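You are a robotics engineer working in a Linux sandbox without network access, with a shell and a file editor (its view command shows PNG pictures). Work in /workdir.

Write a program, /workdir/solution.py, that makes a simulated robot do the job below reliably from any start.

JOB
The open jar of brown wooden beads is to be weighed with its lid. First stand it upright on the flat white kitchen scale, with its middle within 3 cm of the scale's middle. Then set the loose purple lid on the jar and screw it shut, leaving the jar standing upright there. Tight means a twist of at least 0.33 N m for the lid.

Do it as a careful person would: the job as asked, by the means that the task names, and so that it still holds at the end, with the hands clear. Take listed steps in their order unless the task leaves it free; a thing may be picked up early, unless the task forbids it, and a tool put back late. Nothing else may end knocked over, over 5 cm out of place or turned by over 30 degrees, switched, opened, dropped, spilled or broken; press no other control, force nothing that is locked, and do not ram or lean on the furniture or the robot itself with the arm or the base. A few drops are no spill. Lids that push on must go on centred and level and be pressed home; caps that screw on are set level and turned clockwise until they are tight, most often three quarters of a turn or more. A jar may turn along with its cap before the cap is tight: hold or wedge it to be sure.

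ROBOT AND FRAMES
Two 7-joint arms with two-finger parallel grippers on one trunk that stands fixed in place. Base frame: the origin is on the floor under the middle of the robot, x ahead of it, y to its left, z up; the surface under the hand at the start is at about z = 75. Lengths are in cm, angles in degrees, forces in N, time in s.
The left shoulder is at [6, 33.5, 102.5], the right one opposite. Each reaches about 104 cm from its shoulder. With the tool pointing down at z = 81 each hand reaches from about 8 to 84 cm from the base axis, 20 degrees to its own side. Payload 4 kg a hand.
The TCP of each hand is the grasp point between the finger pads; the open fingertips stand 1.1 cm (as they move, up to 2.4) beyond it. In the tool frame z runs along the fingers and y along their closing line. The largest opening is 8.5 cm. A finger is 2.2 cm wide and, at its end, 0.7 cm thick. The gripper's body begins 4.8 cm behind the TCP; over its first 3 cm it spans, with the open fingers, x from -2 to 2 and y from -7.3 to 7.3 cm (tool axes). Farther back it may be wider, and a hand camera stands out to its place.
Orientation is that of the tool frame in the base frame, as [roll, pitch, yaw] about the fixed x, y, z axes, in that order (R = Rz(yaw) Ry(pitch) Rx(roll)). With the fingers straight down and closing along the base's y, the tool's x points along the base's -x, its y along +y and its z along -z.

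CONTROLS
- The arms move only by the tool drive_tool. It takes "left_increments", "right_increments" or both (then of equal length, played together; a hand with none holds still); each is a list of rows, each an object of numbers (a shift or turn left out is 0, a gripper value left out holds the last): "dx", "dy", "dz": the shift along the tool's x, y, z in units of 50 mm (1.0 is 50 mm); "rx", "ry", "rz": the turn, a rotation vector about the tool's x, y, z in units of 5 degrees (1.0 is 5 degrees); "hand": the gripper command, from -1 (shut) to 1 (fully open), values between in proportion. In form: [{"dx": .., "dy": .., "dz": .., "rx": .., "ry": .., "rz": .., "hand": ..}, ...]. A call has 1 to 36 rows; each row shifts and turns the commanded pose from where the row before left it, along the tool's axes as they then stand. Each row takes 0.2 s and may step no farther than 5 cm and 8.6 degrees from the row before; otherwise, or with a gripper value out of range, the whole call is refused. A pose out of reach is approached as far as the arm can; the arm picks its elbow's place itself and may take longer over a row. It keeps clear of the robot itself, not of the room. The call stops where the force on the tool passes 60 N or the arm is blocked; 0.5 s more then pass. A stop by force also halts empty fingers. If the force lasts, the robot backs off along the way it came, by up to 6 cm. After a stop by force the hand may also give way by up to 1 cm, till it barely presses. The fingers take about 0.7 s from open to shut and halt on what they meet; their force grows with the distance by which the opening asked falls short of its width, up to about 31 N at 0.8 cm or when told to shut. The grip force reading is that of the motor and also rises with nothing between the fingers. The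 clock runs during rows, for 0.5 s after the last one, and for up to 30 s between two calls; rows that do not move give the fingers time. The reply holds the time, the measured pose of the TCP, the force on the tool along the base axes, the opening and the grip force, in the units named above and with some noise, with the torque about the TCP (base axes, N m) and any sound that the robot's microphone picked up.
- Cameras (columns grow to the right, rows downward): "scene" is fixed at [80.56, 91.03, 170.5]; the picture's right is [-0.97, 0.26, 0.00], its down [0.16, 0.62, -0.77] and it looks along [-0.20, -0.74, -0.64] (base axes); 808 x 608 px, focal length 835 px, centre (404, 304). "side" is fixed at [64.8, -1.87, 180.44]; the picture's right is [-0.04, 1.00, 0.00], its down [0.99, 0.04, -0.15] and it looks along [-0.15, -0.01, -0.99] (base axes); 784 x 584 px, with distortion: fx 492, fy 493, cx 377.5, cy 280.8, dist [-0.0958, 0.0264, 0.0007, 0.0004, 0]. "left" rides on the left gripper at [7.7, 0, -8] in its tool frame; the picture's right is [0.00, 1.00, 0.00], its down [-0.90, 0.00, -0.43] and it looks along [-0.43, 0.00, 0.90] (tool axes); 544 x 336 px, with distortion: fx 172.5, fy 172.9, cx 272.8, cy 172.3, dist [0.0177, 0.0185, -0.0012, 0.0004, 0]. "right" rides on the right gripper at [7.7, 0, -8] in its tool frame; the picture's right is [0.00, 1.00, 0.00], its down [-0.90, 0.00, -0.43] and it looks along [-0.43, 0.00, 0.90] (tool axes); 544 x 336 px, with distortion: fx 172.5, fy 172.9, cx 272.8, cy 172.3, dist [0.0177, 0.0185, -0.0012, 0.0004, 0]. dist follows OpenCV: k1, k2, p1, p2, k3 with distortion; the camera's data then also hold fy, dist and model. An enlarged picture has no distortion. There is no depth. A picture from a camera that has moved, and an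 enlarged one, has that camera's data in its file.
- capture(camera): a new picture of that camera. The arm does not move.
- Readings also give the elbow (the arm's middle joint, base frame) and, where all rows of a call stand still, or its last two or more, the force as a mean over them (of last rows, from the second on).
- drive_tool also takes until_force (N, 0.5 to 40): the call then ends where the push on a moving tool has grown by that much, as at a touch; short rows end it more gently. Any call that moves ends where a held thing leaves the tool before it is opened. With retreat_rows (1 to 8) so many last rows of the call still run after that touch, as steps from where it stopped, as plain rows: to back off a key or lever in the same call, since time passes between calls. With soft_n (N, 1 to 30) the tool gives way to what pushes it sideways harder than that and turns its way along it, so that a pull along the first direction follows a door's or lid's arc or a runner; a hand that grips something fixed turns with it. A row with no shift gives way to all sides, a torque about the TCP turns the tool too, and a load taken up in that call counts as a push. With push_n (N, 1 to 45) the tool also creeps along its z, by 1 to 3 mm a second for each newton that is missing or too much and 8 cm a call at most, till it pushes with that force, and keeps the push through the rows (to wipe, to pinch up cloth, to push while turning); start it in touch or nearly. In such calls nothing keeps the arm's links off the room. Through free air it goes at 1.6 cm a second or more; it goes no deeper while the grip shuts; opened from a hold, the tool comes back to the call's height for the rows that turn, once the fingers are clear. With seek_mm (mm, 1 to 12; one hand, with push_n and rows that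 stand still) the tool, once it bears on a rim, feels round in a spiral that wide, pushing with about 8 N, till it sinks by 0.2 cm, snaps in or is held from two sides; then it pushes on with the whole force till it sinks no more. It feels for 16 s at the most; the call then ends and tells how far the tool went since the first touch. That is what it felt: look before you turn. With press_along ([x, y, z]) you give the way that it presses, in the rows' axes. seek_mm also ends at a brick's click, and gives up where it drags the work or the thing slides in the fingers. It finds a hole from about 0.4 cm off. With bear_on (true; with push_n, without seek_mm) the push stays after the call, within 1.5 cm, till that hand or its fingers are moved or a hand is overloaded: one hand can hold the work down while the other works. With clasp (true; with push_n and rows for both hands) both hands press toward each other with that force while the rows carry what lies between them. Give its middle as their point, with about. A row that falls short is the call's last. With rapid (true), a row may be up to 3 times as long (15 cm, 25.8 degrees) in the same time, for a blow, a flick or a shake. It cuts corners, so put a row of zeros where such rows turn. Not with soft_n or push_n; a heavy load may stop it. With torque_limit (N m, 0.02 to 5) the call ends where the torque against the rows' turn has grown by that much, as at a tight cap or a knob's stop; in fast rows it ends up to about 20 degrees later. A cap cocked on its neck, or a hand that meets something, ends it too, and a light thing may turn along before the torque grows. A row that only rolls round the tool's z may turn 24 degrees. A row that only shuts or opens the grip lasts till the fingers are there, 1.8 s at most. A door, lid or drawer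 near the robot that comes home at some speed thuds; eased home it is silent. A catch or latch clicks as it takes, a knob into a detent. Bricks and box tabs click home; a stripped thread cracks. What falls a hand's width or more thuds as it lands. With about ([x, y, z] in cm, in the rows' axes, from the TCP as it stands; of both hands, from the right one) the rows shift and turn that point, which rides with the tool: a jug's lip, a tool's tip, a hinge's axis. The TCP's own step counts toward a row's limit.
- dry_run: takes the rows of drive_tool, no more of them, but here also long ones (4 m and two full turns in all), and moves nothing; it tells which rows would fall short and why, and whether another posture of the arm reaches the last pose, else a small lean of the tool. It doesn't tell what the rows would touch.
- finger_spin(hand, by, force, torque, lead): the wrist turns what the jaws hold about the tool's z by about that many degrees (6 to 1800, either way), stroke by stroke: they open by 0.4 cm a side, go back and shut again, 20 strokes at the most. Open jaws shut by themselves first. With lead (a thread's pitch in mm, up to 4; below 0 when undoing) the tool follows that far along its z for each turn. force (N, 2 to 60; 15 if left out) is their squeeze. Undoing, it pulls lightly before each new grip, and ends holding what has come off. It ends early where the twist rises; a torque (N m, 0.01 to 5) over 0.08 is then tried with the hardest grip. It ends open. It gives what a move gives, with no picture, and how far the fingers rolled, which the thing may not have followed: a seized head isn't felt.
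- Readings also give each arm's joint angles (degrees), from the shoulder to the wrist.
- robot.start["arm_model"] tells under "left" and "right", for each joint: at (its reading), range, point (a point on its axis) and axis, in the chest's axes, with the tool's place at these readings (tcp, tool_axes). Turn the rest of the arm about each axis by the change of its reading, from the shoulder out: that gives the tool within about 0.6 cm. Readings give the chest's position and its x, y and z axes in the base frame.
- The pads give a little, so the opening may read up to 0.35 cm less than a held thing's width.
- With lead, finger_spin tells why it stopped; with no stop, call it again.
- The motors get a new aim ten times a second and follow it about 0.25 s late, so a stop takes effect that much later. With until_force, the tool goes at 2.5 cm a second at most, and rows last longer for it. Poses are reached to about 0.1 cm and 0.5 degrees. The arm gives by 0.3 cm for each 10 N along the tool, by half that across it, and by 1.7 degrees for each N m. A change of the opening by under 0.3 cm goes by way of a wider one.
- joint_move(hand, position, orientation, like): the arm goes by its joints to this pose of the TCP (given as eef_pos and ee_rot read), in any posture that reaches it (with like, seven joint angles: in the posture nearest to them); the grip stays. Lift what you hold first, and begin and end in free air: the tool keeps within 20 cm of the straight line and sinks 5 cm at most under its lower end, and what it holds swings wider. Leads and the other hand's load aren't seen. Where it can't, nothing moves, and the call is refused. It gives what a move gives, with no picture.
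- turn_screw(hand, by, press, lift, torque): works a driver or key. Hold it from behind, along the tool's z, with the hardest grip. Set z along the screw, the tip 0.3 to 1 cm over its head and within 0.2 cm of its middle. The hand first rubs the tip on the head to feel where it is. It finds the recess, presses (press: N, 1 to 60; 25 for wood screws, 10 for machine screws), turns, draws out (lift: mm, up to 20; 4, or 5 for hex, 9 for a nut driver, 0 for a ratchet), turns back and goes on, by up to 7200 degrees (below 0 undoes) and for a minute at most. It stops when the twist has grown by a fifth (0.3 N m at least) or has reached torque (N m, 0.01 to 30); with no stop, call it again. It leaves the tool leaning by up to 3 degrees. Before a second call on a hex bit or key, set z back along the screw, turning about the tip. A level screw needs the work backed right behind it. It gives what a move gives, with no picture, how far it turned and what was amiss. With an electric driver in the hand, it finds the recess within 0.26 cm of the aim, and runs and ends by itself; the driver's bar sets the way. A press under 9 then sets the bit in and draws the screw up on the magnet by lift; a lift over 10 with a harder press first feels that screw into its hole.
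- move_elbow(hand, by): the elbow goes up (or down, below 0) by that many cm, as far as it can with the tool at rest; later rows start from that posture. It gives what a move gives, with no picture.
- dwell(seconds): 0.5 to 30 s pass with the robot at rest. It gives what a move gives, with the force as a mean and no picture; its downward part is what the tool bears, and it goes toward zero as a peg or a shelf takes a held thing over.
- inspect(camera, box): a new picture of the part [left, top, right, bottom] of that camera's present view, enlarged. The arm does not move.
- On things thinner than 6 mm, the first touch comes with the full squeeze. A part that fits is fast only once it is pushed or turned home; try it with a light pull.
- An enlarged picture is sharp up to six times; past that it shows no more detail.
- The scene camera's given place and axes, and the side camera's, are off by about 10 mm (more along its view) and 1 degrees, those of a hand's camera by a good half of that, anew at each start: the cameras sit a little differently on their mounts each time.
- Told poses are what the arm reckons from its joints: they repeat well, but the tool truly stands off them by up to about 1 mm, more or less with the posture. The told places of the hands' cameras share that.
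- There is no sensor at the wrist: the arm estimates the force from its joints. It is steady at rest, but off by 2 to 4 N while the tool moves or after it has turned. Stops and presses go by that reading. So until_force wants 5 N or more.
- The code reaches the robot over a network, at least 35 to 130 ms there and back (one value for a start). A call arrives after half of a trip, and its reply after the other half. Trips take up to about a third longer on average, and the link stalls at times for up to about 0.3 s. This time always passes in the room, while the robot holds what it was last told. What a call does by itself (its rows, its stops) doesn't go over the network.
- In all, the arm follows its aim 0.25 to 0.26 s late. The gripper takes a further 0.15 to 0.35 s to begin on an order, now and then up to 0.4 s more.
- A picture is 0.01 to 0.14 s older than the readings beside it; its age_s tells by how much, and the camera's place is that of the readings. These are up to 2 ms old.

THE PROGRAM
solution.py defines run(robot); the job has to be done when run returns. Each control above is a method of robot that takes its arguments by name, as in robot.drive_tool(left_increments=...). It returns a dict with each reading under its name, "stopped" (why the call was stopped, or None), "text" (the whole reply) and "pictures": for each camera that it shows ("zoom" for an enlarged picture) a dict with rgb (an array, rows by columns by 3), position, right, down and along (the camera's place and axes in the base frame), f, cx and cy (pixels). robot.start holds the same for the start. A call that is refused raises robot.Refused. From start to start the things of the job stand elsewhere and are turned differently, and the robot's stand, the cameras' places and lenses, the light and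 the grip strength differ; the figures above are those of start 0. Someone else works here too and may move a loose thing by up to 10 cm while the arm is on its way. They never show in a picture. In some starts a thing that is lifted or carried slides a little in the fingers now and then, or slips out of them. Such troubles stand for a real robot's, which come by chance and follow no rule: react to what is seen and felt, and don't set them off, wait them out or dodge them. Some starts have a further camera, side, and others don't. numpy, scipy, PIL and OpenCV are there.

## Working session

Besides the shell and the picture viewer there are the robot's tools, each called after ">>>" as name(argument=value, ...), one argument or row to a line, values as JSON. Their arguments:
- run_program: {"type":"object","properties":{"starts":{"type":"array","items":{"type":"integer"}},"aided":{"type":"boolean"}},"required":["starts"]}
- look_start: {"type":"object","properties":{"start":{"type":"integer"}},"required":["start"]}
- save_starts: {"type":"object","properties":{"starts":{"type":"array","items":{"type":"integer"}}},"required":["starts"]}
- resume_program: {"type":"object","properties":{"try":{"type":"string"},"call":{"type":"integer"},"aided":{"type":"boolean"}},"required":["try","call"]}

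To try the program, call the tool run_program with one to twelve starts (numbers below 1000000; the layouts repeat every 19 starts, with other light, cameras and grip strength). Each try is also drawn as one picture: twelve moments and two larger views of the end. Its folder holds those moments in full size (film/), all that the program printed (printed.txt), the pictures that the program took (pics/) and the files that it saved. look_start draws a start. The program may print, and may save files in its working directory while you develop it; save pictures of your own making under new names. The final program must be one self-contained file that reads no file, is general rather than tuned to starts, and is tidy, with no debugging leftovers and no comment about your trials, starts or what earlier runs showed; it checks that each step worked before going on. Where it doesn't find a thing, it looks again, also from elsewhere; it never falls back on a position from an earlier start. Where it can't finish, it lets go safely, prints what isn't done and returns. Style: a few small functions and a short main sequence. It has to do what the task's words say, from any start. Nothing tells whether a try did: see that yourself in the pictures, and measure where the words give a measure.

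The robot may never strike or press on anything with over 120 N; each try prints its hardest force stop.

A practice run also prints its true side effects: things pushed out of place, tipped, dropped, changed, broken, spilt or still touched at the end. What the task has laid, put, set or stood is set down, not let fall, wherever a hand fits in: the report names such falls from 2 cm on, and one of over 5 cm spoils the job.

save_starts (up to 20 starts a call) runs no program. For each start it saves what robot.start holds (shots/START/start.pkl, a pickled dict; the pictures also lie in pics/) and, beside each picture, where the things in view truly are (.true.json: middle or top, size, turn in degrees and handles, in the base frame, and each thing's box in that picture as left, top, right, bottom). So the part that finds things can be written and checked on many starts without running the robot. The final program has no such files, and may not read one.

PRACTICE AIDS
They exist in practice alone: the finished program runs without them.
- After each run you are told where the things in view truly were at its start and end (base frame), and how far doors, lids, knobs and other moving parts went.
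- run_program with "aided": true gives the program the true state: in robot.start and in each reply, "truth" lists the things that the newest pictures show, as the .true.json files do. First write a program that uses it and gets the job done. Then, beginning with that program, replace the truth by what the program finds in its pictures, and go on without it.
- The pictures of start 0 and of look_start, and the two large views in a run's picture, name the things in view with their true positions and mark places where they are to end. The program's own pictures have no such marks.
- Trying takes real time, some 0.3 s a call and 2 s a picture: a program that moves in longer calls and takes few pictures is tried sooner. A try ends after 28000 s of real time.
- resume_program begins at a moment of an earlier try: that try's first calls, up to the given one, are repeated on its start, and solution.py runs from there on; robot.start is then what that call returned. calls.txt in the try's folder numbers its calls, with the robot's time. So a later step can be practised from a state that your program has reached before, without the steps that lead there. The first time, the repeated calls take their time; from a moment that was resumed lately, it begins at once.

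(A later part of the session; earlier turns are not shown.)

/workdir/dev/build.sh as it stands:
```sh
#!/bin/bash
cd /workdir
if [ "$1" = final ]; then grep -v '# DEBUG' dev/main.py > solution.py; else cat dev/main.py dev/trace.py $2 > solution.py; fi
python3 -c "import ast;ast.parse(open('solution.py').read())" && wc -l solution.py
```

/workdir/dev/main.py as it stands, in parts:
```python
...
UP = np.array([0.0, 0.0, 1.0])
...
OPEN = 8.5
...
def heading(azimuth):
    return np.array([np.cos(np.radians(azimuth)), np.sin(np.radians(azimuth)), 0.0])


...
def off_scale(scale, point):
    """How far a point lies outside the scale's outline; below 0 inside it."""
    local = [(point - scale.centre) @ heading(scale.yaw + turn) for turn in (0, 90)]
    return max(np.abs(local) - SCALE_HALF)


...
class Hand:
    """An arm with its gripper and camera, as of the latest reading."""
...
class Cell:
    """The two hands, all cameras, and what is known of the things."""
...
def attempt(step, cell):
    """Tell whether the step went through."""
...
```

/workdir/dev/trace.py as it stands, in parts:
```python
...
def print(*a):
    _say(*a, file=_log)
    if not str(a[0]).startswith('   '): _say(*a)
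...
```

>>> run_program(
  starts=[42,4,5,10,12,15,2,6],
  aided=true,
)

```text
start 42: the program ran to its end; ended at 505 s after 346 calls; force stops 0; side effects: none; picture: runs/020_start42/film.png
truly, at the start (base frame, cm): bead jar middle [51.6, -23.0, 79.6], turned 111.0 degrees; kitchen scale middle [83.0, 16.0, 75.9], turned -86.0 degrees; lid middle [58.0, 10.0, 75.7], turned -90.0 degrees; right bead box latch middle [67.2, -38.4, 75.6], turned to 70.0 degrees (shut 0.0, open 70.0); left bead box latch middle [71.4, -29.2, 75.6], turned to 70.0 degrees (shut 0.0, open 70.0); winder crank middle [60.3, 34.5, 80.2], turned to 0.0 degrees (shut 0.0, open 360.0); bead box lid middle [75.7, -36.7, 76.1], turned to 184.0 degrees (shut 0.0, open 184.0); index card middle [73.0, -5.0, 75.1], turned -85.0 degrees; winder spool middle [70.4, 34.5, 80.7], turned to 0.0 degrees (shut 0.0, open 360.0); kitchen scale tare button middle [74.8, 9.9, 76.9], slid to -0.0 (shut 0.0, open 0.2)
truly, at the end (base frame, cm): bead jar middle [83.2, 16.0, 81.4], turned 110.0 degrees; kitchen scale middle [83.0, 16.0, 75.9], turned -86.0 degrees; index card middle [73.0, -5.0, 75.1], turned -85.0 degrees; kitchen scale tare button middle [74.8, 9.9, 76.9], slid to -0.0 (shut 0.0, open 0.2); lid middle [83.2, 16.0, 85.7], turned -107.0 degrees; rubber stamp middle [88.0, -8.0, 78.9], turned -82.0 degrees; winder crank middle [60.3, 34.5, 80.2], turned to 0.0 degrees (shut 0.0, open 360.0); winder spool middle [70.4, 34.5, 80.7], turned to 0.0 degrees (shut 0.0, open 360.0); glue pot switch middle [99.4, 0.0, 77.0], turned to 12.0 degrees (shut 12.0, open -12.0); left bead box latch middle [71.4, -29.2, 75.6], turned to 70.0 degrees (shut 0.0, open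 70.0); glue pot middle [106.0, 0.0, 77.8], turned -90.0 degrees; bead box lid middle [75.7, -36.7, 76.1], turned to 184.0 degrees (shut 0.0, open 184.0); ink pad middle [110.0, -21.0, 75.8], turned -90.0 degrees; right bead box latch middle [67.2, -38.4, 75.6], turned to 70.0 degrees (shut 0.0, open 70.0); elastic cord hank middle [95.2, -37.1, 75.5], turned -90.0 degrees
truly, parts that move: right bead box latch turns from 0 (shut) to 70 (open) degrees: 70 at the start, 70 to 70 on the way, 70 at the end; left bead box latch turns from 0 (shut) to 70 (open) degrees: 70 at the start, 70 to 70 on the way, 70 at the end; winder crank turns from 0 (shut) to 360 (open) degrees: 0 at the start, 0 to 0 on the way, 0 at the end; bead box lid turns from 0 (shut) to 184 (open) degrees: 184 at the start, 184 to 184 on the way, 184 at the end; winder spool turns from 0 (shut) to 360 (open) degrees: 0 at the start, 0 to 0 on the way, 0 at the end; kitchen scale tare button slides from 0 (shut) to 2 (open) mm: -0 at the start, -0 to -0 on the way, -0 at the end; glue pot switch turns from 12 (shut) to -12 (open) degrees: 12 at the start, 12 to 12 on the way, 12 at the end; desk lamp switch slides from 0 (shut) to 2 (open) mm: -0 at the start, -0 to -0 on the way, -0 at the end
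Setback: the jar slid down onto the table.
Setback: the jar slid down onto the table.
The jar stands 0.1 cm from the middle of the scale.
INJECT at 38.0, row 2 of 8 [75.65 19.01 90.13]
Setback: the left hand did not get to its place: injected.
The lid is not where it was; looking again.
The lid lies askew or upside down; taking it back to the free table.
The lid lies upside down; turning it over.
The lid did not go over the neck; aiming again.
The lid did not go over the neck; aiming again.
The lid stopped after 272 degrees, at 0.64 N m.
Done: the shut jar stands 0.1 cm from the middle of the scale.

start 4: the program ran to its end; ended at 406 s after 272 calls; force stops 0; side effects: none; picture: runs/020_start4/film.png
truly, at the start (base frame, cm): bead jar middle [51.6, -23.0, 79.6], turned 111.0 degrees; kitchen scale middle [83.0, 16.0, 75.9], turned -86.0 degrees; lid middle [58.0, 10.0, 75.7], turned -90.0 degrees; winder crank middle [60.3, 34.5, 80.2], turned to 0.0 degrees (shut 0.0, open 360.0); winder spool middle [70.4, 34.5, 80.7], turned to 0.0 degrees (shut 0.0, open 360.0)
truly, at the end (base frame, cm): bead jar middle [83.1, 16.2, 81.4], turned 109.0 degrees; kitchen scale middle [83.0, 16.0, 75.9], turned -86.0 degrees; index card middle [73.0, -5.0, 75.1], turned -85.0 degrees; kitchen scale tare button middle [74.8, 9.9, 76.9], slid to -0.0 (shut 0.0, open 0.2); lid middle [83.1, 16.2, 85.7], turned 84.0 degrees; rubber stamp middle [88.0, -8.0, 78.9], turned -82.0 degrees; winder crank middle [60.3, 34.5, 80.2], turned to 0.0 degrees (shut 0.0, open 360.0); winder spool middle [70.4, 34.5, 80.7], turned to 0.0 degrees (shut 0.0, open 360.0); glue pot switch middle [99.4, 0.0, 77.0], turned to 12.0 degrees (shut 12.0, open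 -12.0); left bead box latch middle [71.4, -29.2, 75.6], turned to 70.0 degrees (shut 0.0, open 70.0); glue pot middle [106.0, 0.0, 77.8], turned -90.0 degrees; bead box lid middle [75.7, -36.7, 76.1], turned to 184.0 degrees (shut 0.0, open 184.0); right bead box latch middle [67.2, -38.4, 75.6], turned to 70.0 degrees (shut 0.0, open 70.0); ink pad middle [110.0, -21.0, 75.8], turned -90.0 degrees; elastic cord hank middle [95.2, -37.1, 75.5], turned -90.0 degrees
truly, parts that move: winder crank turns from 0 (shut) to 360 (open) degrees: 0 at the start, 0 to 0 on the way, 0 at the end; winder spool turns from 0 (shut) to 360 (open) degrees: 0 at the start, 0 to 0 on the way, 0 at the end; kitchen scale tare button slides from 0 (shut) to 2 (open) mm: -0 at the start, -0 to -0 on the way, -0 at the end; right bead box latch turns from 0 (shut) to 70 (open) degrees: 70 at the start, 70 to 70 on the way, 70 at the end; left bead box latch turns from 0 (shut) to 70 (open) degrees: 70 at the start, 70 to 70 on the way, 70 at the end; bead box lid turns from 0 (shut) to 184 (open) degrees: 184 at the start, 184 to 184 on the way, 184 at the end; glue pot switch turns from 12 (shut) to -12 (open) degrees: 12 at the start, 12 to 12 on the way, 12 at the end; desk lamp switch slides from 0 (shut) to 2 (open) mm: -0 at the start, -0 to -0 on the way, -0 at the end
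The jar stands 0.3 cm from the middle of the scale.
INJECT at 40.1, row 4 of 8 [75.87 19.03 90.15]
Setback: the left hand did not get to its place: injected.
The lid is not where it was; looking again.
The lid lies askew or upside down; taking it back to the free table.
The lid lies upside down; turning it over.
The lid stopped after 278 degrees, at 0.76 N m.
Done: the shut jar stands 0.1 cm from the middle of the scale.

start 5: the program ran to its end; ended at 458 s after 299 calls; force stops 0; side effects: none; picture: runs/020_start5/film.png
truly, at the start (base frame, cm): bead jar middle [63.4, -4.5, 79.6], turned -153.0 degrees; kitchen scale middle [83.0, 16.0, 75.9], turned -86.0 degrees; lid middle [58.0, 10.0, 75.7], turned -90.0 degrees; winder crank middle [60.3, 34.5, 80.2], turned to 0.0 degrees (shut 0.0, open 360.0); winder spool middle [70.4, 34.5, 80.7], turned to 0.0 degrees (shut 0.0, open 360.0); kitchen scale tare button middle [74.8, 9.9, 76.9], slid to -0.0 (shut 0.0, open 0.2); left bead box latch middle [71.4, -29.2, 75.6], turned to 70.0 degrees (shut 0.0, open 70.0); right bead box latch middle [67.2, -38.4, 75.6], turned to 70.0 degrees (shut 0.0, open 70.0); index card middle [73.0, -5.0, 75.1], turned -85.0 degrees; bead box lid middle [75.7, -36.7, 76.1], turned to 184.0 degrees (shut 0.0, open 184.0)
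truly, at the end (base frame, cm): bead jar middle [83.1, 16.1, 81.4], turned -159.0 degrees; kitchen scale middle [83.0, 16.0, 75.9], turned -86.0 degrees; index card middle [73.0, -5.0, 75.1], turned -85.0 degrees; kitchen scale tare button middle [74.8, 9.9, 76.9], slid to -0.0 (shut 0.0, open 0.2); lid middle [83.1, 16.1, 85.7], turned -162.0 degrees; rubber stamp middle [88.0, -8.0, 78.9], turned -82.0 degrees; winder crank middle [60.3, 34.5, 80.2], turned to 0.0 degrees (shut 0.0, open 360.0); winder spool middle [70.4, 34.5, 80.7], turned to 0.0 degrees (shut 0.0, open 360.0); glue pot switch middle [99.4, 0.0, 77.0], turned to 12.0 degrees (shut 12.0, open -12.0); left bead box latch middle [71.4, -29.2, 75.6], turned to 70.0 degrees (shut 0.0, open 70.0); glue pot middle [106.0, 0.0, 77.8], turned -90.0 degrees; bead box lid middle [75.7, -36.7, 76.1], turned to 184.0 degrees (shut 0.0, open 184.0); right bead box latch middle [67.2, -38.4, 75.6], turned to 70.0 degrees (shut 0.0, open 70.0); ink pad middle [110.0, -21.0, 75.8], turned -90.0 degrees; elastic cord hank middle [95.2, -37.1, 75.5], turned -90.0 degrees
truly, parts that move: winder crank turns from 0 (shut) to 360 (open) degrees: 0 at the start, 0 to 0 on the way, 0 at the end; winder spool turns from 0 (shut) to 360 (open) degrees: 0 at the start, 0 to 0 on the way, 0 at the end; kitchen scale tare button slides from 0 (shut) to 2 (open) mm: -0 at the start, -0 to -0 on the way, -0 at the end; left bead box latch turns from 0 (shut) to 70 (open) degrees: 70 at the start, 70 to 70 on the way, 70 at the end; right bead box latch turns from 0 (shut) to 70 (open) degrees: 70 at the start, 70 to 70 on the way, 70 at the end; bead box lid turns from 0 (shut) to 184 (open) degrees: 184 at the start, 184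 to 184 on the way, 184 at the end; glue pot switch turns from 12 (shut) to -12 (open) degrees: 12 at the start, 12 to 12 on the way, 12 at the end; desk lamp switch slides from 0 (shut) to 2 (open) mm: -0 at the start, -0 to -0 on the way, -0 at the end
The jar stands 0.2 cm from the middle of the scale.
INJECT at 42.2, row 6 of 8 [75.85 18.86 90.02]
Setback: the left hand did not get to its place: injected.
The lid is not where it was; looking again.
The fingers do not get down beside the lid; drawing it out.
The lid lies askew or upside down; taking it back to the free table.
The lid lies upside down; turning it over.
Setback: the left hand did not get to its place: stopped in row 8 (left hand): the held thing left the tool; the commanded pose is now the measured one.
The lid stopped after 275 degrees, at 0.88 N m.
Done: the shut jar stands 0.2 cm from the middle of the scale.

start 10: the program ran to its end; ended at 494 s after 333 calls; force stops 0; side effects: none; picture: runs/020_start10/film.png
truly, at the start (base frame, cm): bead jar middle [60.5, -20.4, 79.6], turned 143.0 degrees; kitchen scale middle [78.0, 16.0, 75.9], turned -86.0 degrees; right bead box latch middle [62.2, -38.4, 75.6], turned to 70.0 degrees (shut 0.0, open 70.0); left bead box latch middle [66.4, -29.2, 75.6], turned to 70.0 degrees (shut 0.0, open 70.0); lid middle [53.0, 10.0, 75.7], turned -90.0 degrees; bead box lid middle [70.7, -36.7, 76.1], turned to 184.0 degrees (shut 0.0, open 184.0); winder crank middle [55.3, 34.5, 80.2], turned to 0.0 degrees (shut 0.0, open 360.0); index card middle [68.0, -5.0, 75.1], turned -85.0 degrees; kitchen scale tare button middle [69.8, 9.9, 76.9], slid to -0.0 (shut 0.0, open 0.2)
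truly, at the end (base frame, cm): bead jar middle [78.4, 15.9, 81.4], turned 139.0 degrees; kitchen scale middle [78.0, 16.0, 75.9], turned -86.0 degrees; index card middle [68.0, -5.0, 75.1], turned -85.0 degrees; kitchen scale tare button middle [69.8, 9.9, 76.9], slid to -0.0 (shut 0.0, open 0.2); lid middle [78.4, 15.9, 85.7], turned 171.0 degrees; rubber stamp middle [83.0, -8.0, 78.9], turned -82.0 degrees; winder crank middle [55.3, 34.5, 80.2], turned to 0.0 degrees (shut 0.0, open 360.0); winder spool middle [65.4, 34.5, 80.7], turned to 0.0 degrees (shut 0.0, open 360.0); glue pot switch middle [94.4, 0.0, 77.0], turned to 12.0 degrees (shut 12.0, open -12.0); left bead box latch middle [66.4, -29.2, 75.6], turned to 70.0 degrees (shut 0.0, open 70.0); glue pot middle [101.0, 0.0, 77.8], turned -90.0 degrees; bead box lid middle [70.7, -36.7, 76.1], turned to 184.0 degrees (shut 0.0, open 184.0); ink pad middle [105.0, -21.0, 75.8], turned -90.0 degrees; right bead box latch middle [62.2, -38.4, 75.6], turned to 70.0 degrees (shut 0.0, open 70.0)
truly, parts that move: right bead box latch turns from 0 (shut) to 70 (open) degrees: 70 at the start, 70 to 70 on the way, 70 at the end; left bead box latch turns from 0 (shut) to 70 (open) degrees: 70 at the start, 70 to 70 on the way, 70 at the end; bead box lid turns from 0 (shut) to 184 (open) degrees: 184 at the start, 184 to 184 on the way, 184 at the end; winder crank turns from 0 (shut) to 360 (open) degrees: 0 at the start, 0 to 0 on the way, 0 at the end; kitchen scale tare button slides from 0 (shut) to 2 (open) mm: -0 at the start, -0 to -0 on the way, -0 at the end; winder spool turns from 0 (shut) to 360 (open) degrees: 0 at the start, 0 to 0 on the way, 0 at the end; glue pot switch turns from 12 (shut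) to -12 (open) degrees: 12 at the start, 12 to 12 on the way, 12 at the end; felt flower turns from 0 (shut) to 55 (open) degrees: 0.2 at the start, 0.2 to 0.2 on the way, 0.2 at the end
Setback: the jar slid down onto the table.
The jar stands 0.3 cm from the middle of the scale.
INJECT at 39.9, row 4 of 8 [71.23 18.77 90.18]
Setback: the left hand did not get to its place: injected.
The lid is not where it was; looking again.
The lid lies askew or upside down; taking it back to the free table.
The lid lies upside down; turning it over.
Setback: the left hand did not get to its place: stopped in row 25 (left hand): the held thing left the tool; the commanded pose is now the measured one.
The lid lies upside down; turning it over.
Setback: the left hand did not get to its place: stopped in row 15 (left hand): the held thing left the tool; the commanded pose is now the measured one.
The lid is not where it was; looking again.
The lid stopped after 279 degrees, at 0.70 N m.
Done: the shut jar stands 0.4 cm from the middle of the scale.

start 12: the program ran to its end; ended at 405 s after 270 calls; force stops 0; side effects: none; picture: runs/020_start12/film.png
truly, at the start (base frame, cm): bead jar middle [33.3, -10.1, 79.6], turned -49.0 degrees; kitchen scale middle [73.0, 11.0, 75.9], turned -86.0 degrees; lid middle [48.0, 5.0, 75.7], turned -90.0 degrees; winder crank middle [50.3, 29.5, 80.2], turned to 0.0 degrees (shut 0.0, open 360.0); winder spool middle [60.4, 29.5, 80.7], turned to 0.0 degrees (shut 0.0, open 360.0); kitchen scale tare button middle [64.8, 4.9, 76.9], slid to -0.0 (shut 0.0, open 0.2); index card middle [63.0, -10.0, 75.1], turned -85.0 degrees; left bead box latch middle [61.5, -34.2, 75.6], turned to 70.0 degrees (shut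 0.0, open 70.0); right bead box latch middle [57.3, -43.3, 75.6], turned to 70.0 degrees (shut 0.0, open 70.0)
truly, at the end (base frame, cm): bead jar middle [73.0, 11.2, 81.4], turned -100.0 degrees; kitchen scale middle [73.0, 11.0, 75.9], turned -86.0 degrees; index card middle [63.0, -10.0, 75.1], turned -85.0 degrees; kitchen scale tare button middle [64.8, 4.9, 76.9], slid to -0.0 (shut 0.0, open 0.2); lid middle [73.0, 11.2, 85.7], turned 22.0 degrees; rubber stamp middle [78.0, -13.0, 78.9], turned -82.0 degrees; winder crank middle [50.3, 29.5, 80.2], turned to 0.0 degrees (shut 0.0, open 360.0); winder spool middle [60.4, 29.5, 80.7], turned to 0.0 degrees (shut 0.0, open 360.0); glue pot switch middle [89.4, -5.0, 77.0], turned to 12.0 degrees (shut 12.0, open -12.0); left bead box latch middle [61.5, -34.2, 75.6], turned to 70.0 degrees (shut 0.0, open 70.0); glue pot middle [96.0, -5.0, 77.8], turned -90.0 degrees; bead box lid middle [65.7, -41.7, 76.1], turned to 184.0 degrees (shut 0.0, open 184.0); right bead box latch middle [57.3, -43.3, 75.6], turned to 70.0 degrees (shut 0.0, open 70.0); ink pad middle [100.0, -26.0, 75.8], turned -90.0 degrees
truly, parts that move: winder crank turns from 0 (shut) to 360 (open) degrees: 0 at the start, 0 to 0 on the way, 0 at the end; winder spool turns from 0 (shut) to 360 (open) degrees: 0 at the start, 0 to 0 on the way, 0 at the end; kitchen scale tare button slides from 0 (shut) to 2 (open) mm: -0 at the start, -0 to -0 on the way, -0 at the end; left bead box latch turns from 0 (shut) to 70 (open) degrees: 70 at the start, 70 to 70 on the way, 70 at the end; right bead box latch turns from 0 (shut) to 70 (open) degrees: 70 at the start, 70 to 70 on the way, 70 at the end; bead box lid turns from 0 (shut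) to 184 (open) degrees: 184 at the start, 184 to 184 on the way, 184 at the end; glue pot switch turns from 12 (shut) to -12 (open) degrees: 12 at the start, 12 to 12 on the way, 12 at the end; desk lamp switch slides from 0 (shut) to 2 (open) mm: -0 at the start, -0 to -0 on the way, -0 at the end
The jar stands 0.2 cm from the middle of the scale.
INJECT at 36.9, row 1 of 8 [65.88 14.13 90.2 ]
Setback: the left hand did not get to its place: injected.
The lid is not where it was; looking again.
The lid lies askew or upside down; taking it back to the free table.
The lid lies upside down; turning it over.
The lid stopped after 276 degrees, at 0.59 N m.
Done: the shut jar stands 0.1 cm from the middle of the scale.

start 15: the program ran to its end; ended at 521 s after 355 calls; force stops 0; side effects: none; picture: runs/020_start15/film.png
truly, at the start (base frame, cm): bead jar middle [55.2, -37.3, 79.6], turned -118.0 degrees; kitchen scale middle [83.0, 6.0, 75.9], turned -86.0 degrees; lid middle [58.0, 0.0, 75.7], turned -90.0 degrees; winder crank middle [60.3, 24.5, 80.2], turned to 0.0 degrees (shut 0.0, open 360.0); right bead box latch middle [67.2, -48.4, 75.6], turned to 70.0 degrees (shut 0.0, open 70.0); left bead box latch middle [71.4, -39.2, 75.6], turned to 70.0 degrees (shut 0.0, open 70.0); winder spool middle [70.4, 24.5, 80.7], turned to 0.0 degrees (shut 0.0, open 360.0); bead box lid middle [75.7, -46.7, 76.1], turned to 184.0 degrees (shut 0.0, open 184.0)
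truly, at the end (base frame, cm): bead jar middle [83.1, 6.0, 81.4], turned -130.0 degrees; kitchen scale middle [83.0, 6.0, 75.9], turned -86.0 degrees; index card middle [73.0, -15.0, 75.1], turned -85.0 degrees; kitchen scale tare button middle [74.8, -0.1, 76.9], slid to -0.0 (shut 0.0, open 0.2); lid middle [83.1, 6.0, 85.7], turned 92.0 degrees; rubber stamp middle [88.0, -18.0, 78.9], turned -82.0 degrees; winder crank middle [60.3, 24.5, 80.2], turned to 0.0 degrees (shut 0.0, open 360.0); winder spool middle [70.4, 24.5, 80.7], turned to 0.0 degrees (shut 0.0, open 360.0); glue pot switch middle [99.4, -10.0, 77.0], turned to 12.0 degrees (shut 12.0, open -12.0); glue pot middle [106.0, -10.0, 77.8], turned -90.0 degrees; bead box lid middle [75.7, -46.7, 76.1], turned to 184.0 degrees (shut 0.0, open 184.0); ink pad middle [110.0, -31.0, 75.8], turned -90.0 degrees; elastic cord hank middle [95.2, -47.1, 75.5], turned -90.0 degrees
truly, parts that move: winder crank turns from 0 (shut) to 360 (open) degrees: 0 at the start, 0 to 0 on the way, 0 at the end; right bead box latch turns from 0 (shut) to 70 (open) degrees: 70 at the start, 70 to 70 on the way, 70 at the end; left bead box latch turns from 0 (shut) to 70 (open) degrees: 70 at the start, 70 to 70 on the way, 70 at the end; winder spool turns from 0 (shut) to 360 (open) degrees: 0 at the start, 0 to 0 on the way, 0 at the end; bead box lid turns from 0 (shut) to 184 (open) degrees: 184 at the start, 184 to 184 on the way, 184 at the end; kitchen scale tare button slides from 0 (shut) to 2 (open) mm: -0 at the start, -0 to -0 on the way, -0 at the end; glue pot switch turns from 12 (shut) to -12 (open) degrees: 12 at the start, 12 to 12 on the way, 12 at the end; desk lamp switch slides from 0 (shut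) to 2 (open) mm: -0 at the start, -0 to -0 on the way, -0 at the end
Setback: the jar slid down onto the table.
The jar stands 0.2 cm from the middle of the scale.
INJECT at 35.8, row 0 of 8 [75.55  9.12 90.15]
Setback: the left hand did not get to its place: injected.
The lid is not where it was; looking again.
Setback: the lid is not in the hand.
The fingers do not get down beside the lid; drawing it out.
The lid lies askew or upside down; taking it back to the free table.
The lid lies upside down; turning it over.
The lid stopped after 280 degrees, at 0.76 N m.
Done: the shut jar stands 0.2 cm from the middle of the scale.

start 2: the program ran to its end; ended at 272 s after 201 calls; force stops 0; side effects: none; picture: runs/020_start2/film.png
truly, at the start (base frame, cm): bead jar middle [55.6, -28.4, 79.6], turned 152.0 degrees; kitchen scale middle [70.6, 9.4, 75.9], turned 167.0 degrees; lid middle [53.0, 5.0, 75.7], turned -90.0 degrees; winder crank middle [55.3, 29.5, 80.2], turned to 0.0 degrees (shut 0.0, open 360.0); kitchen scale tare button middle [67.1, 19.0, 76.9], slid to -0.0 (shut 0.0, open 0.2); winder spool middle [65.4, 29.5, 80.7], turned to 0.0 degrees (shut 0.0, open 360.0); index card middle [68.0, -10.0, 75.1], turned -85.0 degrees; right bead box latch middle [62.2, -43.4, 75.6], turned to 70.0 degrees (shut 0.0, open 70.0); left bead box latch middle [66.4, -34.2, 75.6], turned to 70.0 degrees (shut 0.0, open 70.0)
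truly, at the end (base frame, cm): bead jar middle [70.7, 9.6, 81.4], turned 140.0 degrees; kitchen scale middle [70.6, 9.4, 75.9], turned 167.0 degrees; index card middle [68.0, -10.0, 75.1], turned -85.0 degrees; lid middle [70.7, 9.6, 85.7], turned -13.0 degrees; rubber stamp middle [83.0, -13.0, 78.9], turned -82.0 degrees; winder crank middle [55.3, 29.5, 80.2], turned to 0.0 degrees (shut 0.0, open 360.0); winder spool middle [65.4, 29.5, 80.7], turned to 0.0 degrees (shut 0.0, open 360.0); kitchen scale tare button middle [67.1, 19.0, 76.9], slid to -0.0 (shut 0.0, open 0.2); left bead box latch middle [66.4, -34.2, 75.6], turned to 70.0 degrees (shut 0.0, open 70.0); glue pot switch middle [94.4, -5.0, 77.0], turned to 12.0 degrees (shut 12.0, open -12.0); bead box lid middle [70.7, -41.7, 76.1], turned to 184.0 degrees (shut 0.0, open 184.0); right bead box latch middle [62.2, -43.4, 75.6], turned to 70.0 degrees (shut 0.0, open 70.0); glue pot middle [101.0, -5.0, 77.8], turned -90.0 degrees
truly, parts that move: winder crank turns from 0 (shut) to 360 (open) degrees: 0 at the start, 0 to 0 on the way, 0 at the end; kitchen scale tare button slides from 0 (shut) to 2 (open) mm: -0 at the start, -0 to -0 on the way, -0 at the end; winder spool turns from 0 (shut) to 360 (open) degrees: 0 at the start, 0 to 0 on the way, 0 at the end; right bead box latch turns from 0 (shut) to 70 (open) degrees: 70 at the start, 70 to 70 on the way, 70 at the end; left bead box latch turns from 0 (shut) to 70 (open) degrees: 70 at the start, 70 to 70 on the way, 70 at the end; bead box lid turns from 0 (shut) to 184 (open) degrees: 184 at the start, 184 to 184 on the way, 184 at the end; glue pot switch turns from 12 (shut) to -12 (open) degrees: 12 at the start, 12 to 12 on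 the way, 12 at the end; desk lamp switch slides from 0 (shut) to 2 (open) mm: -0 at the start, -0 to -0 on the way, -0 at the end
The jar stands 0.2 cm from the middle of the scale.
The lid stopped after 286 degrees, at 0.82 N m.
Done: the shut jar stands 0.2 cm from the middle of the scale.

start 6: the program ran to its end; ended at 442 s after 287 calls; force stops 0; side effects: none; picture: runs/020_start6/film.png
truly, at the start (base frame, cm): bead jar middle [35.9, -5.5, 79.6], turned 6.0 degrees; kitchen scale middle [63.0, 9.8, 75.9], turned -4.0 degrees; left bead box latch middle [61.4, -34.2, 75.6], turned to 70.0 degrees (shut 0.0, open 70.0); winder crank middle [50.3, 29.5, 80.2], turned to 0.0 degrees (shut 0.0, open 360.0); right bead box latch middle [57.2, -43.4, 75.6], turned to 70.0 degrees (shut 0.0, open 70.0); index card middle [63.0, -10.0, 75.1], turned -85.0 degrees; bead box lid middle [65.7, -41.7, 76.1], turned to 184.0 degrees (shut 0.0, open 184.0); winder spool middle [60.4, 29.5, 80.7], turned to 0.0 degrees (shut 0.0, open 360.0); lid middle [48.0, 5.0, 75.7], turned -90.0 degrees; rubber stamp middle [78.0, -13.0, 78.9], turned -82.0 degrees; kitchen scale tare button middle [68.0, 0.9, 76.9], slid to -0.0 (shut 0.0, open 0.2)
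truly, at the end (base frame, cm): bead jar middle [63.6, 9.5, 81.4], turned -38.0 degrees; kitchen scale middle [63.0, 9.8, 75.9], turned -4.0 degrees; index card middle [63.0, -10.0, 75.1], turned -85.0 degrees; lid middle [63.6, 9.5, 85.7], turned -40.0 degrees; kitchen scale tare button middle [68.0, 0.9, 76.9], slid to -0.0 (shut 0.0, open 0.2); rubber stamp middle [78.0, -13.0, 78.9], turned -82.0 degrees; winder crank middle [50.3, 29.5, 80.2], turned to 0.0 degrees (shut 0.0, open 360.0); winder spool middle [60.4, 29.5, 80.7], turned to 0.0 degrees (shut 0.0, open 360.0); left bead box latch middle [61.4, -34.2, 75.6], turned to 70.0 degrees (shut 0.0, open 70.0); glue pot switch middle [89.4, -5.0, 77.0], turned to 12.0 degrees (shut 12.0, open -12.0); bead box lid middle [65.7, -41.7, 76.1], turned to 184.0 degrees (shut 0.0, open 184.0); right bead box latch middle [57.2, -43.4, 75.6], turned to 70.0 degrees (shut 0.0, open 70.0); glue pot middle [96.0, -5.0, 77.8], turned -90.0 degrees
truly, parts that move: left bead box latch turns from 0 (shut) to 70 (open) degrees: 70 at the start, 70 to 70 on the way, 70 at the end; winder crank turns from 0 (shut) to 360 (open) degrees: 0 at the start, 0 to 0 on the way, 0 at the end; right bead box latch turns from 0 (shut) to 70 (open) degrees: 70 at the start, 70 to 70 on the way, 70 at the end; bead box lid turns from 0 (shut) to 184 (open) degrees: 184 at the start, 184 to 184 on the way, 184 at the end; winder spool turns from 0 (shut) to 360 (open) degrees: 0 at the start, 0 to 0 on the way, 0 at the end; kitchen scale tare button slides from 0 (shut) to 2 (open) mm: -0 at the start, -0 to -0 on the way, -0 at the end; glue pot switch turns from 12 (shut) to -12 (open) degrees: 12 at the start, 12 to 12 on the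 way, 12 at the end; desk lamp switch slides from 0 (shut) to 2 (open) mm: -0 at the start, -0 to -0 on the way, -0 at the end
The jar stands 0.3 cm from the middle of the scale.
INJECT at 31.7, row 5 of 8 [56.05 12.56 90.1 ]
Setback: the left hand did not get to its place: injected.
The lid is not where it was; looking again.
The lid lies askew or upside down; taking it back to the free table.
The lid lies upside down; turning it over.
Setback: the left hand did not get to its place: stopped in row 22 (left hand): the held thing left the tool; the commanded pose is now the measured one.
The lid lies upside down; turning it over.
The lid stopped after 272 degrees, at 0.64 N m.
Done: the shut jar stands 0.5 cm from the middle of the scale.
```

```bash
cd /workdir && for s in 10 6 5; do echo == $s; grep -B5 -A0 '^Setback.*left the tool' runs/020_start$s/trace.txt | cut -c1-150; grep -A9 '^Setback.*left the tool' runs/020_start$s/trace.txt | grep -E 'look' | cut -c1-130; done; echo == 42; awk '/turning it over/{f=1} f' runs/020_start42/trace.txt | grep -E 'look.* left|# gap|# grip|lowering' | sed -n 4,32p | cut -c1-140; grep -E 'parallax|calib' runs/020_start42/trace.txt | cut -c1-150
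```

```text
== 10
      t208 l [53.56 10.23 85.96] az 54.7 lean 50.3 w 6.99 0.0 F [1.3, -1.6, 0.9] q [86, 71, 72, 88, -17, 56, -83]  
      t212 l [53.29  9.64 77.48] az 55.2 lean 49.8 w 6.99 0.0 F [0.2, 1.1, -2.0] q [84, 79, 66, 86, -21, 52, -88]  
      t214 l [53.29  9.64 77.5 ] az 55.2 lean 49.8 w 4.97 22.9 F [0.2, 1.2, -2.4] q [84, 79, 66, 86, -21, 52, -88]  
      t216 l [53.26  9.62 80.68] az 55.2 lean 50.2 w 4.97 23.1 F [1.3, 0.3, -3.1] q [85, 76, 68, 87, -19, 54, -87]  
      t221 l [54.32 11.09 80.04] az 55.0 lean 11.9 w 0.0 17.1 F [-1.1, 3.4, -1.1] q [37, 51, 35, 85, -43, 63, -42] stopped in row 25 (left hand): the 
Setback: the left hand did not get to its place: stopped in row 25 (left hand): the held thing left the tool; the commanded pose is now the measured o
--
    look65 left lid guess [52.84  8.72 76.33] -> [52.87  8.8  76.32] q1.00 tilt 0.0 TRUE [52.7  8.7 76.5] tilt 0
      t313 l [52.32  8.94 80.59] az -21.6 lean 34.5 w 5.08 24.1 F [-0.5, 1.2, -1.6] q [42, 38, 16, 126, 15, -17, -26]  
    look66 left lid guess [52.82  8.86 79.34] -> [52.82  8.84 79.33] q1.00 tilt 0.0 TRUE [52.7  8.8 79.5] tilt 0
   # grip [-0.3  -0.1   1.32]
      t316 l [66.65 14.49 80.6 ] az -21.8 lean 34.6 w 0.0 18.6 F [0.6, 2.6, -0.4] q [12, 44, -4, 104, 31, -3, -24] stopped in row 15 (left hand): the 
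Setback: the left hand did not get to its place: stopped in row 15 (left hand): the held thing left the tool; the commanded pose is now the measured o
    look60 left lid guess [78.46 16.01 87.37] ->  TRUE [52.5  8.5 76.5] tilt 180
    look61 left lid guess [53.61 10.2  76.42] -> [52.58  8.47 76.4 ] q1.00 tilt 0.0 TRUE [52.5  8.5 76.5] tilt 180
    look67 left lid guess [78.46 16.01 87.37] ->  TRUE [61.6 12.2 76.5] tilt 0
    look68 left lid guess [52.84  8.72 76.33] ->  TRUE [61.6 12.2 76.5] tilt 0
The lid is not where it was; looking again.
== 6
      t189 l [47.45  5.43 85.95] az 54.9 lean 50.2 w 6.99 0.2 F [-0.9, -1.3, 0.1] q [89, 64, 57, 86, 0, 60, -103]  
      t193 l [47.02  4.97 77.51] az 54.9 lean 49.7 w 6.99 0.1 F [0.5, 0.8, 0.2] q [88, 72, 53, 86, -4, 56, -107]  
      t195 l [47.04  4.91 77.51] az 54.9 lean 49.9 w 4.97 39.7 F [0.3, 0.5, -0.2] q [87, 72, 53, 85, -4, 56, -107]  
      t196 l [47.07  4.96 80.65] az 54.8 lean 49.7 w 4.97 40.5 F [0.1, 0.7, -0.1] q [88, 68, 54, 86, -2, 57, -106]  
      t201 l [48.02  6.21 80.1 ] az 54.9 lean 3.5 w 0.0 33.3 F [-1.5, 3.5, -0.9] q [45, 44, 23, 95, -26, 48, -64] stopped in row 22 (left hand): the h
Setback: the left hand did not get to its place: stopped in row 22 (left hand): the held thing left the tool; the commanded pose is now the measured o
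    look55 left lid guess [63.45  9.61 87.51] ->  TRUE [46.9  4.6 76.5] tilt 180
    look56 left lid guess [47.46  5.43 76.47] -> [46.93  4.67 76.46] q1.00 tilt 0.0 TRUE [46.9  4.6 76.5] tilt 180
== 5
    look56 left lid guess [58.01 10.27 76.27] -> [57.99 10.21 76.26] q1.00 tilt 0.0 TRUE [58.1 10.2 76.5] tilt 0
      t285 l [57.49 10.45 80.55] az -22.3 lean 34.9 w 5.08 43.1 F [-0.4, 0.2, -0.3] q [27, 39, 4, 119, 8, -13, -10]  
    look57 left lid guess [57.98 10.19 79.34] -> [57.97 10.2  79.26] q0.97 tilt 0.0 TRUE [58.1 10.2 79.5] tilt 0
   # grip [-0.3   0.04  1.37]
      t287 l [64.39 12.7  80.58] az -21.8 lean 34.9 w 0.0 35.4 F [1.9, 0.1, 2.2] q [16, 43, -2, 108, 13, -5, -9] stopped in row 8 (left hand): the hel
Setback: the left hand did not get to its place: stopped in row 8 (left hand): the held thing left the tool; the commanded pose is now the measured on
    look58 left lid guess [83.07 15.94 87.29] ->  TRUE [59.6 11.1 76.5] tilt 0
    look59 left lid guess [58.01 10.27 76.27] -> [59.53 11.05 76.26] q1.00 tilt 0.0 TRUE [59.6 11.1 76.5] tilt 0
== 42
    look75 left lid guess [58.08 10.01 79.3 ] -> [58.06 10.   79.26] q0.97 tilt 0.0 TRUE [58.1 10.2 79.5] tilt 0
   # grip [-0.25  0.13  1.39]
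    look76 left lid guess [76.44 15.92 79.35] -> [76.47 15.96 79.42] q0.96 tilt 0.0 TRUE [76.5 16.1 79.4] tilt 3
   # grip [-0.21  0.09  1.34]
    look77 left lid guess [76.44 15.87 88.97] -> [76.45 15.81 88.96] q0.98 tilt 0.0 TRUE [76.5 16.  88.9] tilt 3
   # grip [-0.19  0.14  1.37]
    look78 left lid guess [76.19 18.67 88.92] -> [76.16 18.71 88.92] q0.94 tilt 0.0 TRUE [76.2 18.9 88.9] tilt 3
   # grip [-0.22  0.12  1.35]
    look83 left jar guess [83.13 15.88 84.59] -> [83.14 15.88 84.6 ] q1.00 tilt 0.0 TRUE [83.2  16.   84.67] tilt 0
    look84 left lid guess [83.05 15.81 88.76] -> [83.06 15.82 88.8 ] q0.97 tilt 0.0 TRUE [83.1 16.  88.7] tilt 3
   # grip [-0.19  0.1   1.32]
   # before lowering [0.03 0.01 3.76]
   # before lowering [ 0.08 -0.01  3.49]
   # before lowering [-0.11  0.03  3.21]
    look85 left lid guess [83.05 15.89 87.62] -> [83.06 15.88 87.63] q0.98 tilt 0.0 TRUE [83.1 16.1 87.6] tilt 3
   # gap [-0.06 -0.    3.04] [-0.06  0.01  3.03]
    look86 left lid guess [83.09 15.88 88.9 ] -> [83.07 15.87 88.89] q0.96 tilt 0.0 TRUE [83.1 16.1 88.8] tilt 3
   # grip [-0.21  0.12  1.32]
    look87 left lid guess [76.11 18.67 88.94] -> [76.15 18.69 88.93] q0.97 tilt 0.0 TRUE [76.2 18.8 88.9] tilt 3
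   # grip [-0.19  0.08  1.34]
    look88 left jar guess [83.11 15.88 84.59] -> [83.17 15.9  84.61] q1.00 tilt 0.0 TRUE [83.2  16.   84.67] tilt 0
    look89 left lid guess [83.14 15.96 88.72] -> [83.12 15.93 88.75] q0.94 tilt 0.0 TRUE [83.1 16.1 88.7] tilt 3
   # grip [-0.18  0.12  1.31]
   # before lowering [ 0.03 -0.05  3.85]
   # before lowering [ 0.01 -0.02  3.41]
   # before lowering [-0.    0.08  3.21]
    look90 left lid guess [83.1  15.95 87.55] -> [83.12 15.92 87.54] q0.94 tilt 0.0 TRUE [83.1 16.1 87.5] tilt 3
   # gap [-0.02  0.02  2.93] [-0.04  0.04  2.95]
    look91 left lid guess [83.1  15.91 88.99] -> [83.09 15.9  88.96] q0.94 tilt 0.0 TRUE [83.1 16.1 88.9] tilt 3
   # calibration [-0.05  0.33 -0.77] [ 0.04 -0.12 -0.06] [ 51.57 -22.99  82.76] [ 0.   -0.01  0.   -0.02  0.01  0.01 -0.01 -0.02  0.01  0.03  0.02 -0.
   # calibration [-0.26 -0.39 -0.12] [-0.44 -0.24 -0.04] [83.09 15.86 84.55] [-0.   -0.01  0.04  0.   -0.01 -0.   -0.01 -0.01  0.01  0.01  0.02 -0.03 
   # parallax [-0.02  0.   -0.01]
```

```bash
cd /workdir && cat > dev/inj_edge.py <<'E'

# practice only: let the lid go as it crosses the scale's edge
_drive = Hand.drive
_state = {}
def _inj_drive(self, rows, **options):
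    cell = _state.get('cell')
    if self.side == 'left' and self.gripping and not _state.get('done') and not options and len(rows) > 2 and self.position[2] > 79.5:
        pos = self.position + 0.5 * heading(self.azimuth)
        for i, row in enumerate(rows[:-1]):
            step = self.axes @ np.array([row.get(k, 0) for k in ('dx', 'dy', 'dz')]) * 5
            if off_scale(cell.scale, pos + step) < _state['at']:
                part = (off_scale(cell.scale, pos) - _state['at']) / (off_scale(cell.scale, pos) - off_scale(cell.scale, pos + step))
                _state['done'] = True
                print('INJECT at %.1f off the scale' % _state['at'])
                _drive(self, rows[:i] + [{k: v * float(part) for k, v in row.items()}, {'dx': 0.0}])
                _drive(self, [{'hand': 2 * 5.6 / OPEN - 1}])
                return _drive(self, [dict(rows[i], hand=-1)] + rows[i:i + 3]) | {'stopped': 'injected'}
            pos = pos + step
    return _drive(self, rows, **options)
Hand.drive = _inj_drive
def screw_lid(cell, lid):
    cell.turned = 270
    return 0.0
def check_result(cell):
    pass
def run(robot):
    _state['at'] = np.random.default_rng(int(robot.start['pictures']['left']['rgb'].sum())).uniform(0.0, 2.4)
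    cell = _state['cell'] = Cell(robot)
    for _ in range(5):
        if attempt(do_rest, cell):
            return
        attempt(clear_hands, cell)
    print('GAVE UP')
E
dev/build.sh debug dev/inj_edge.py
```

```text
888 solution.py
```

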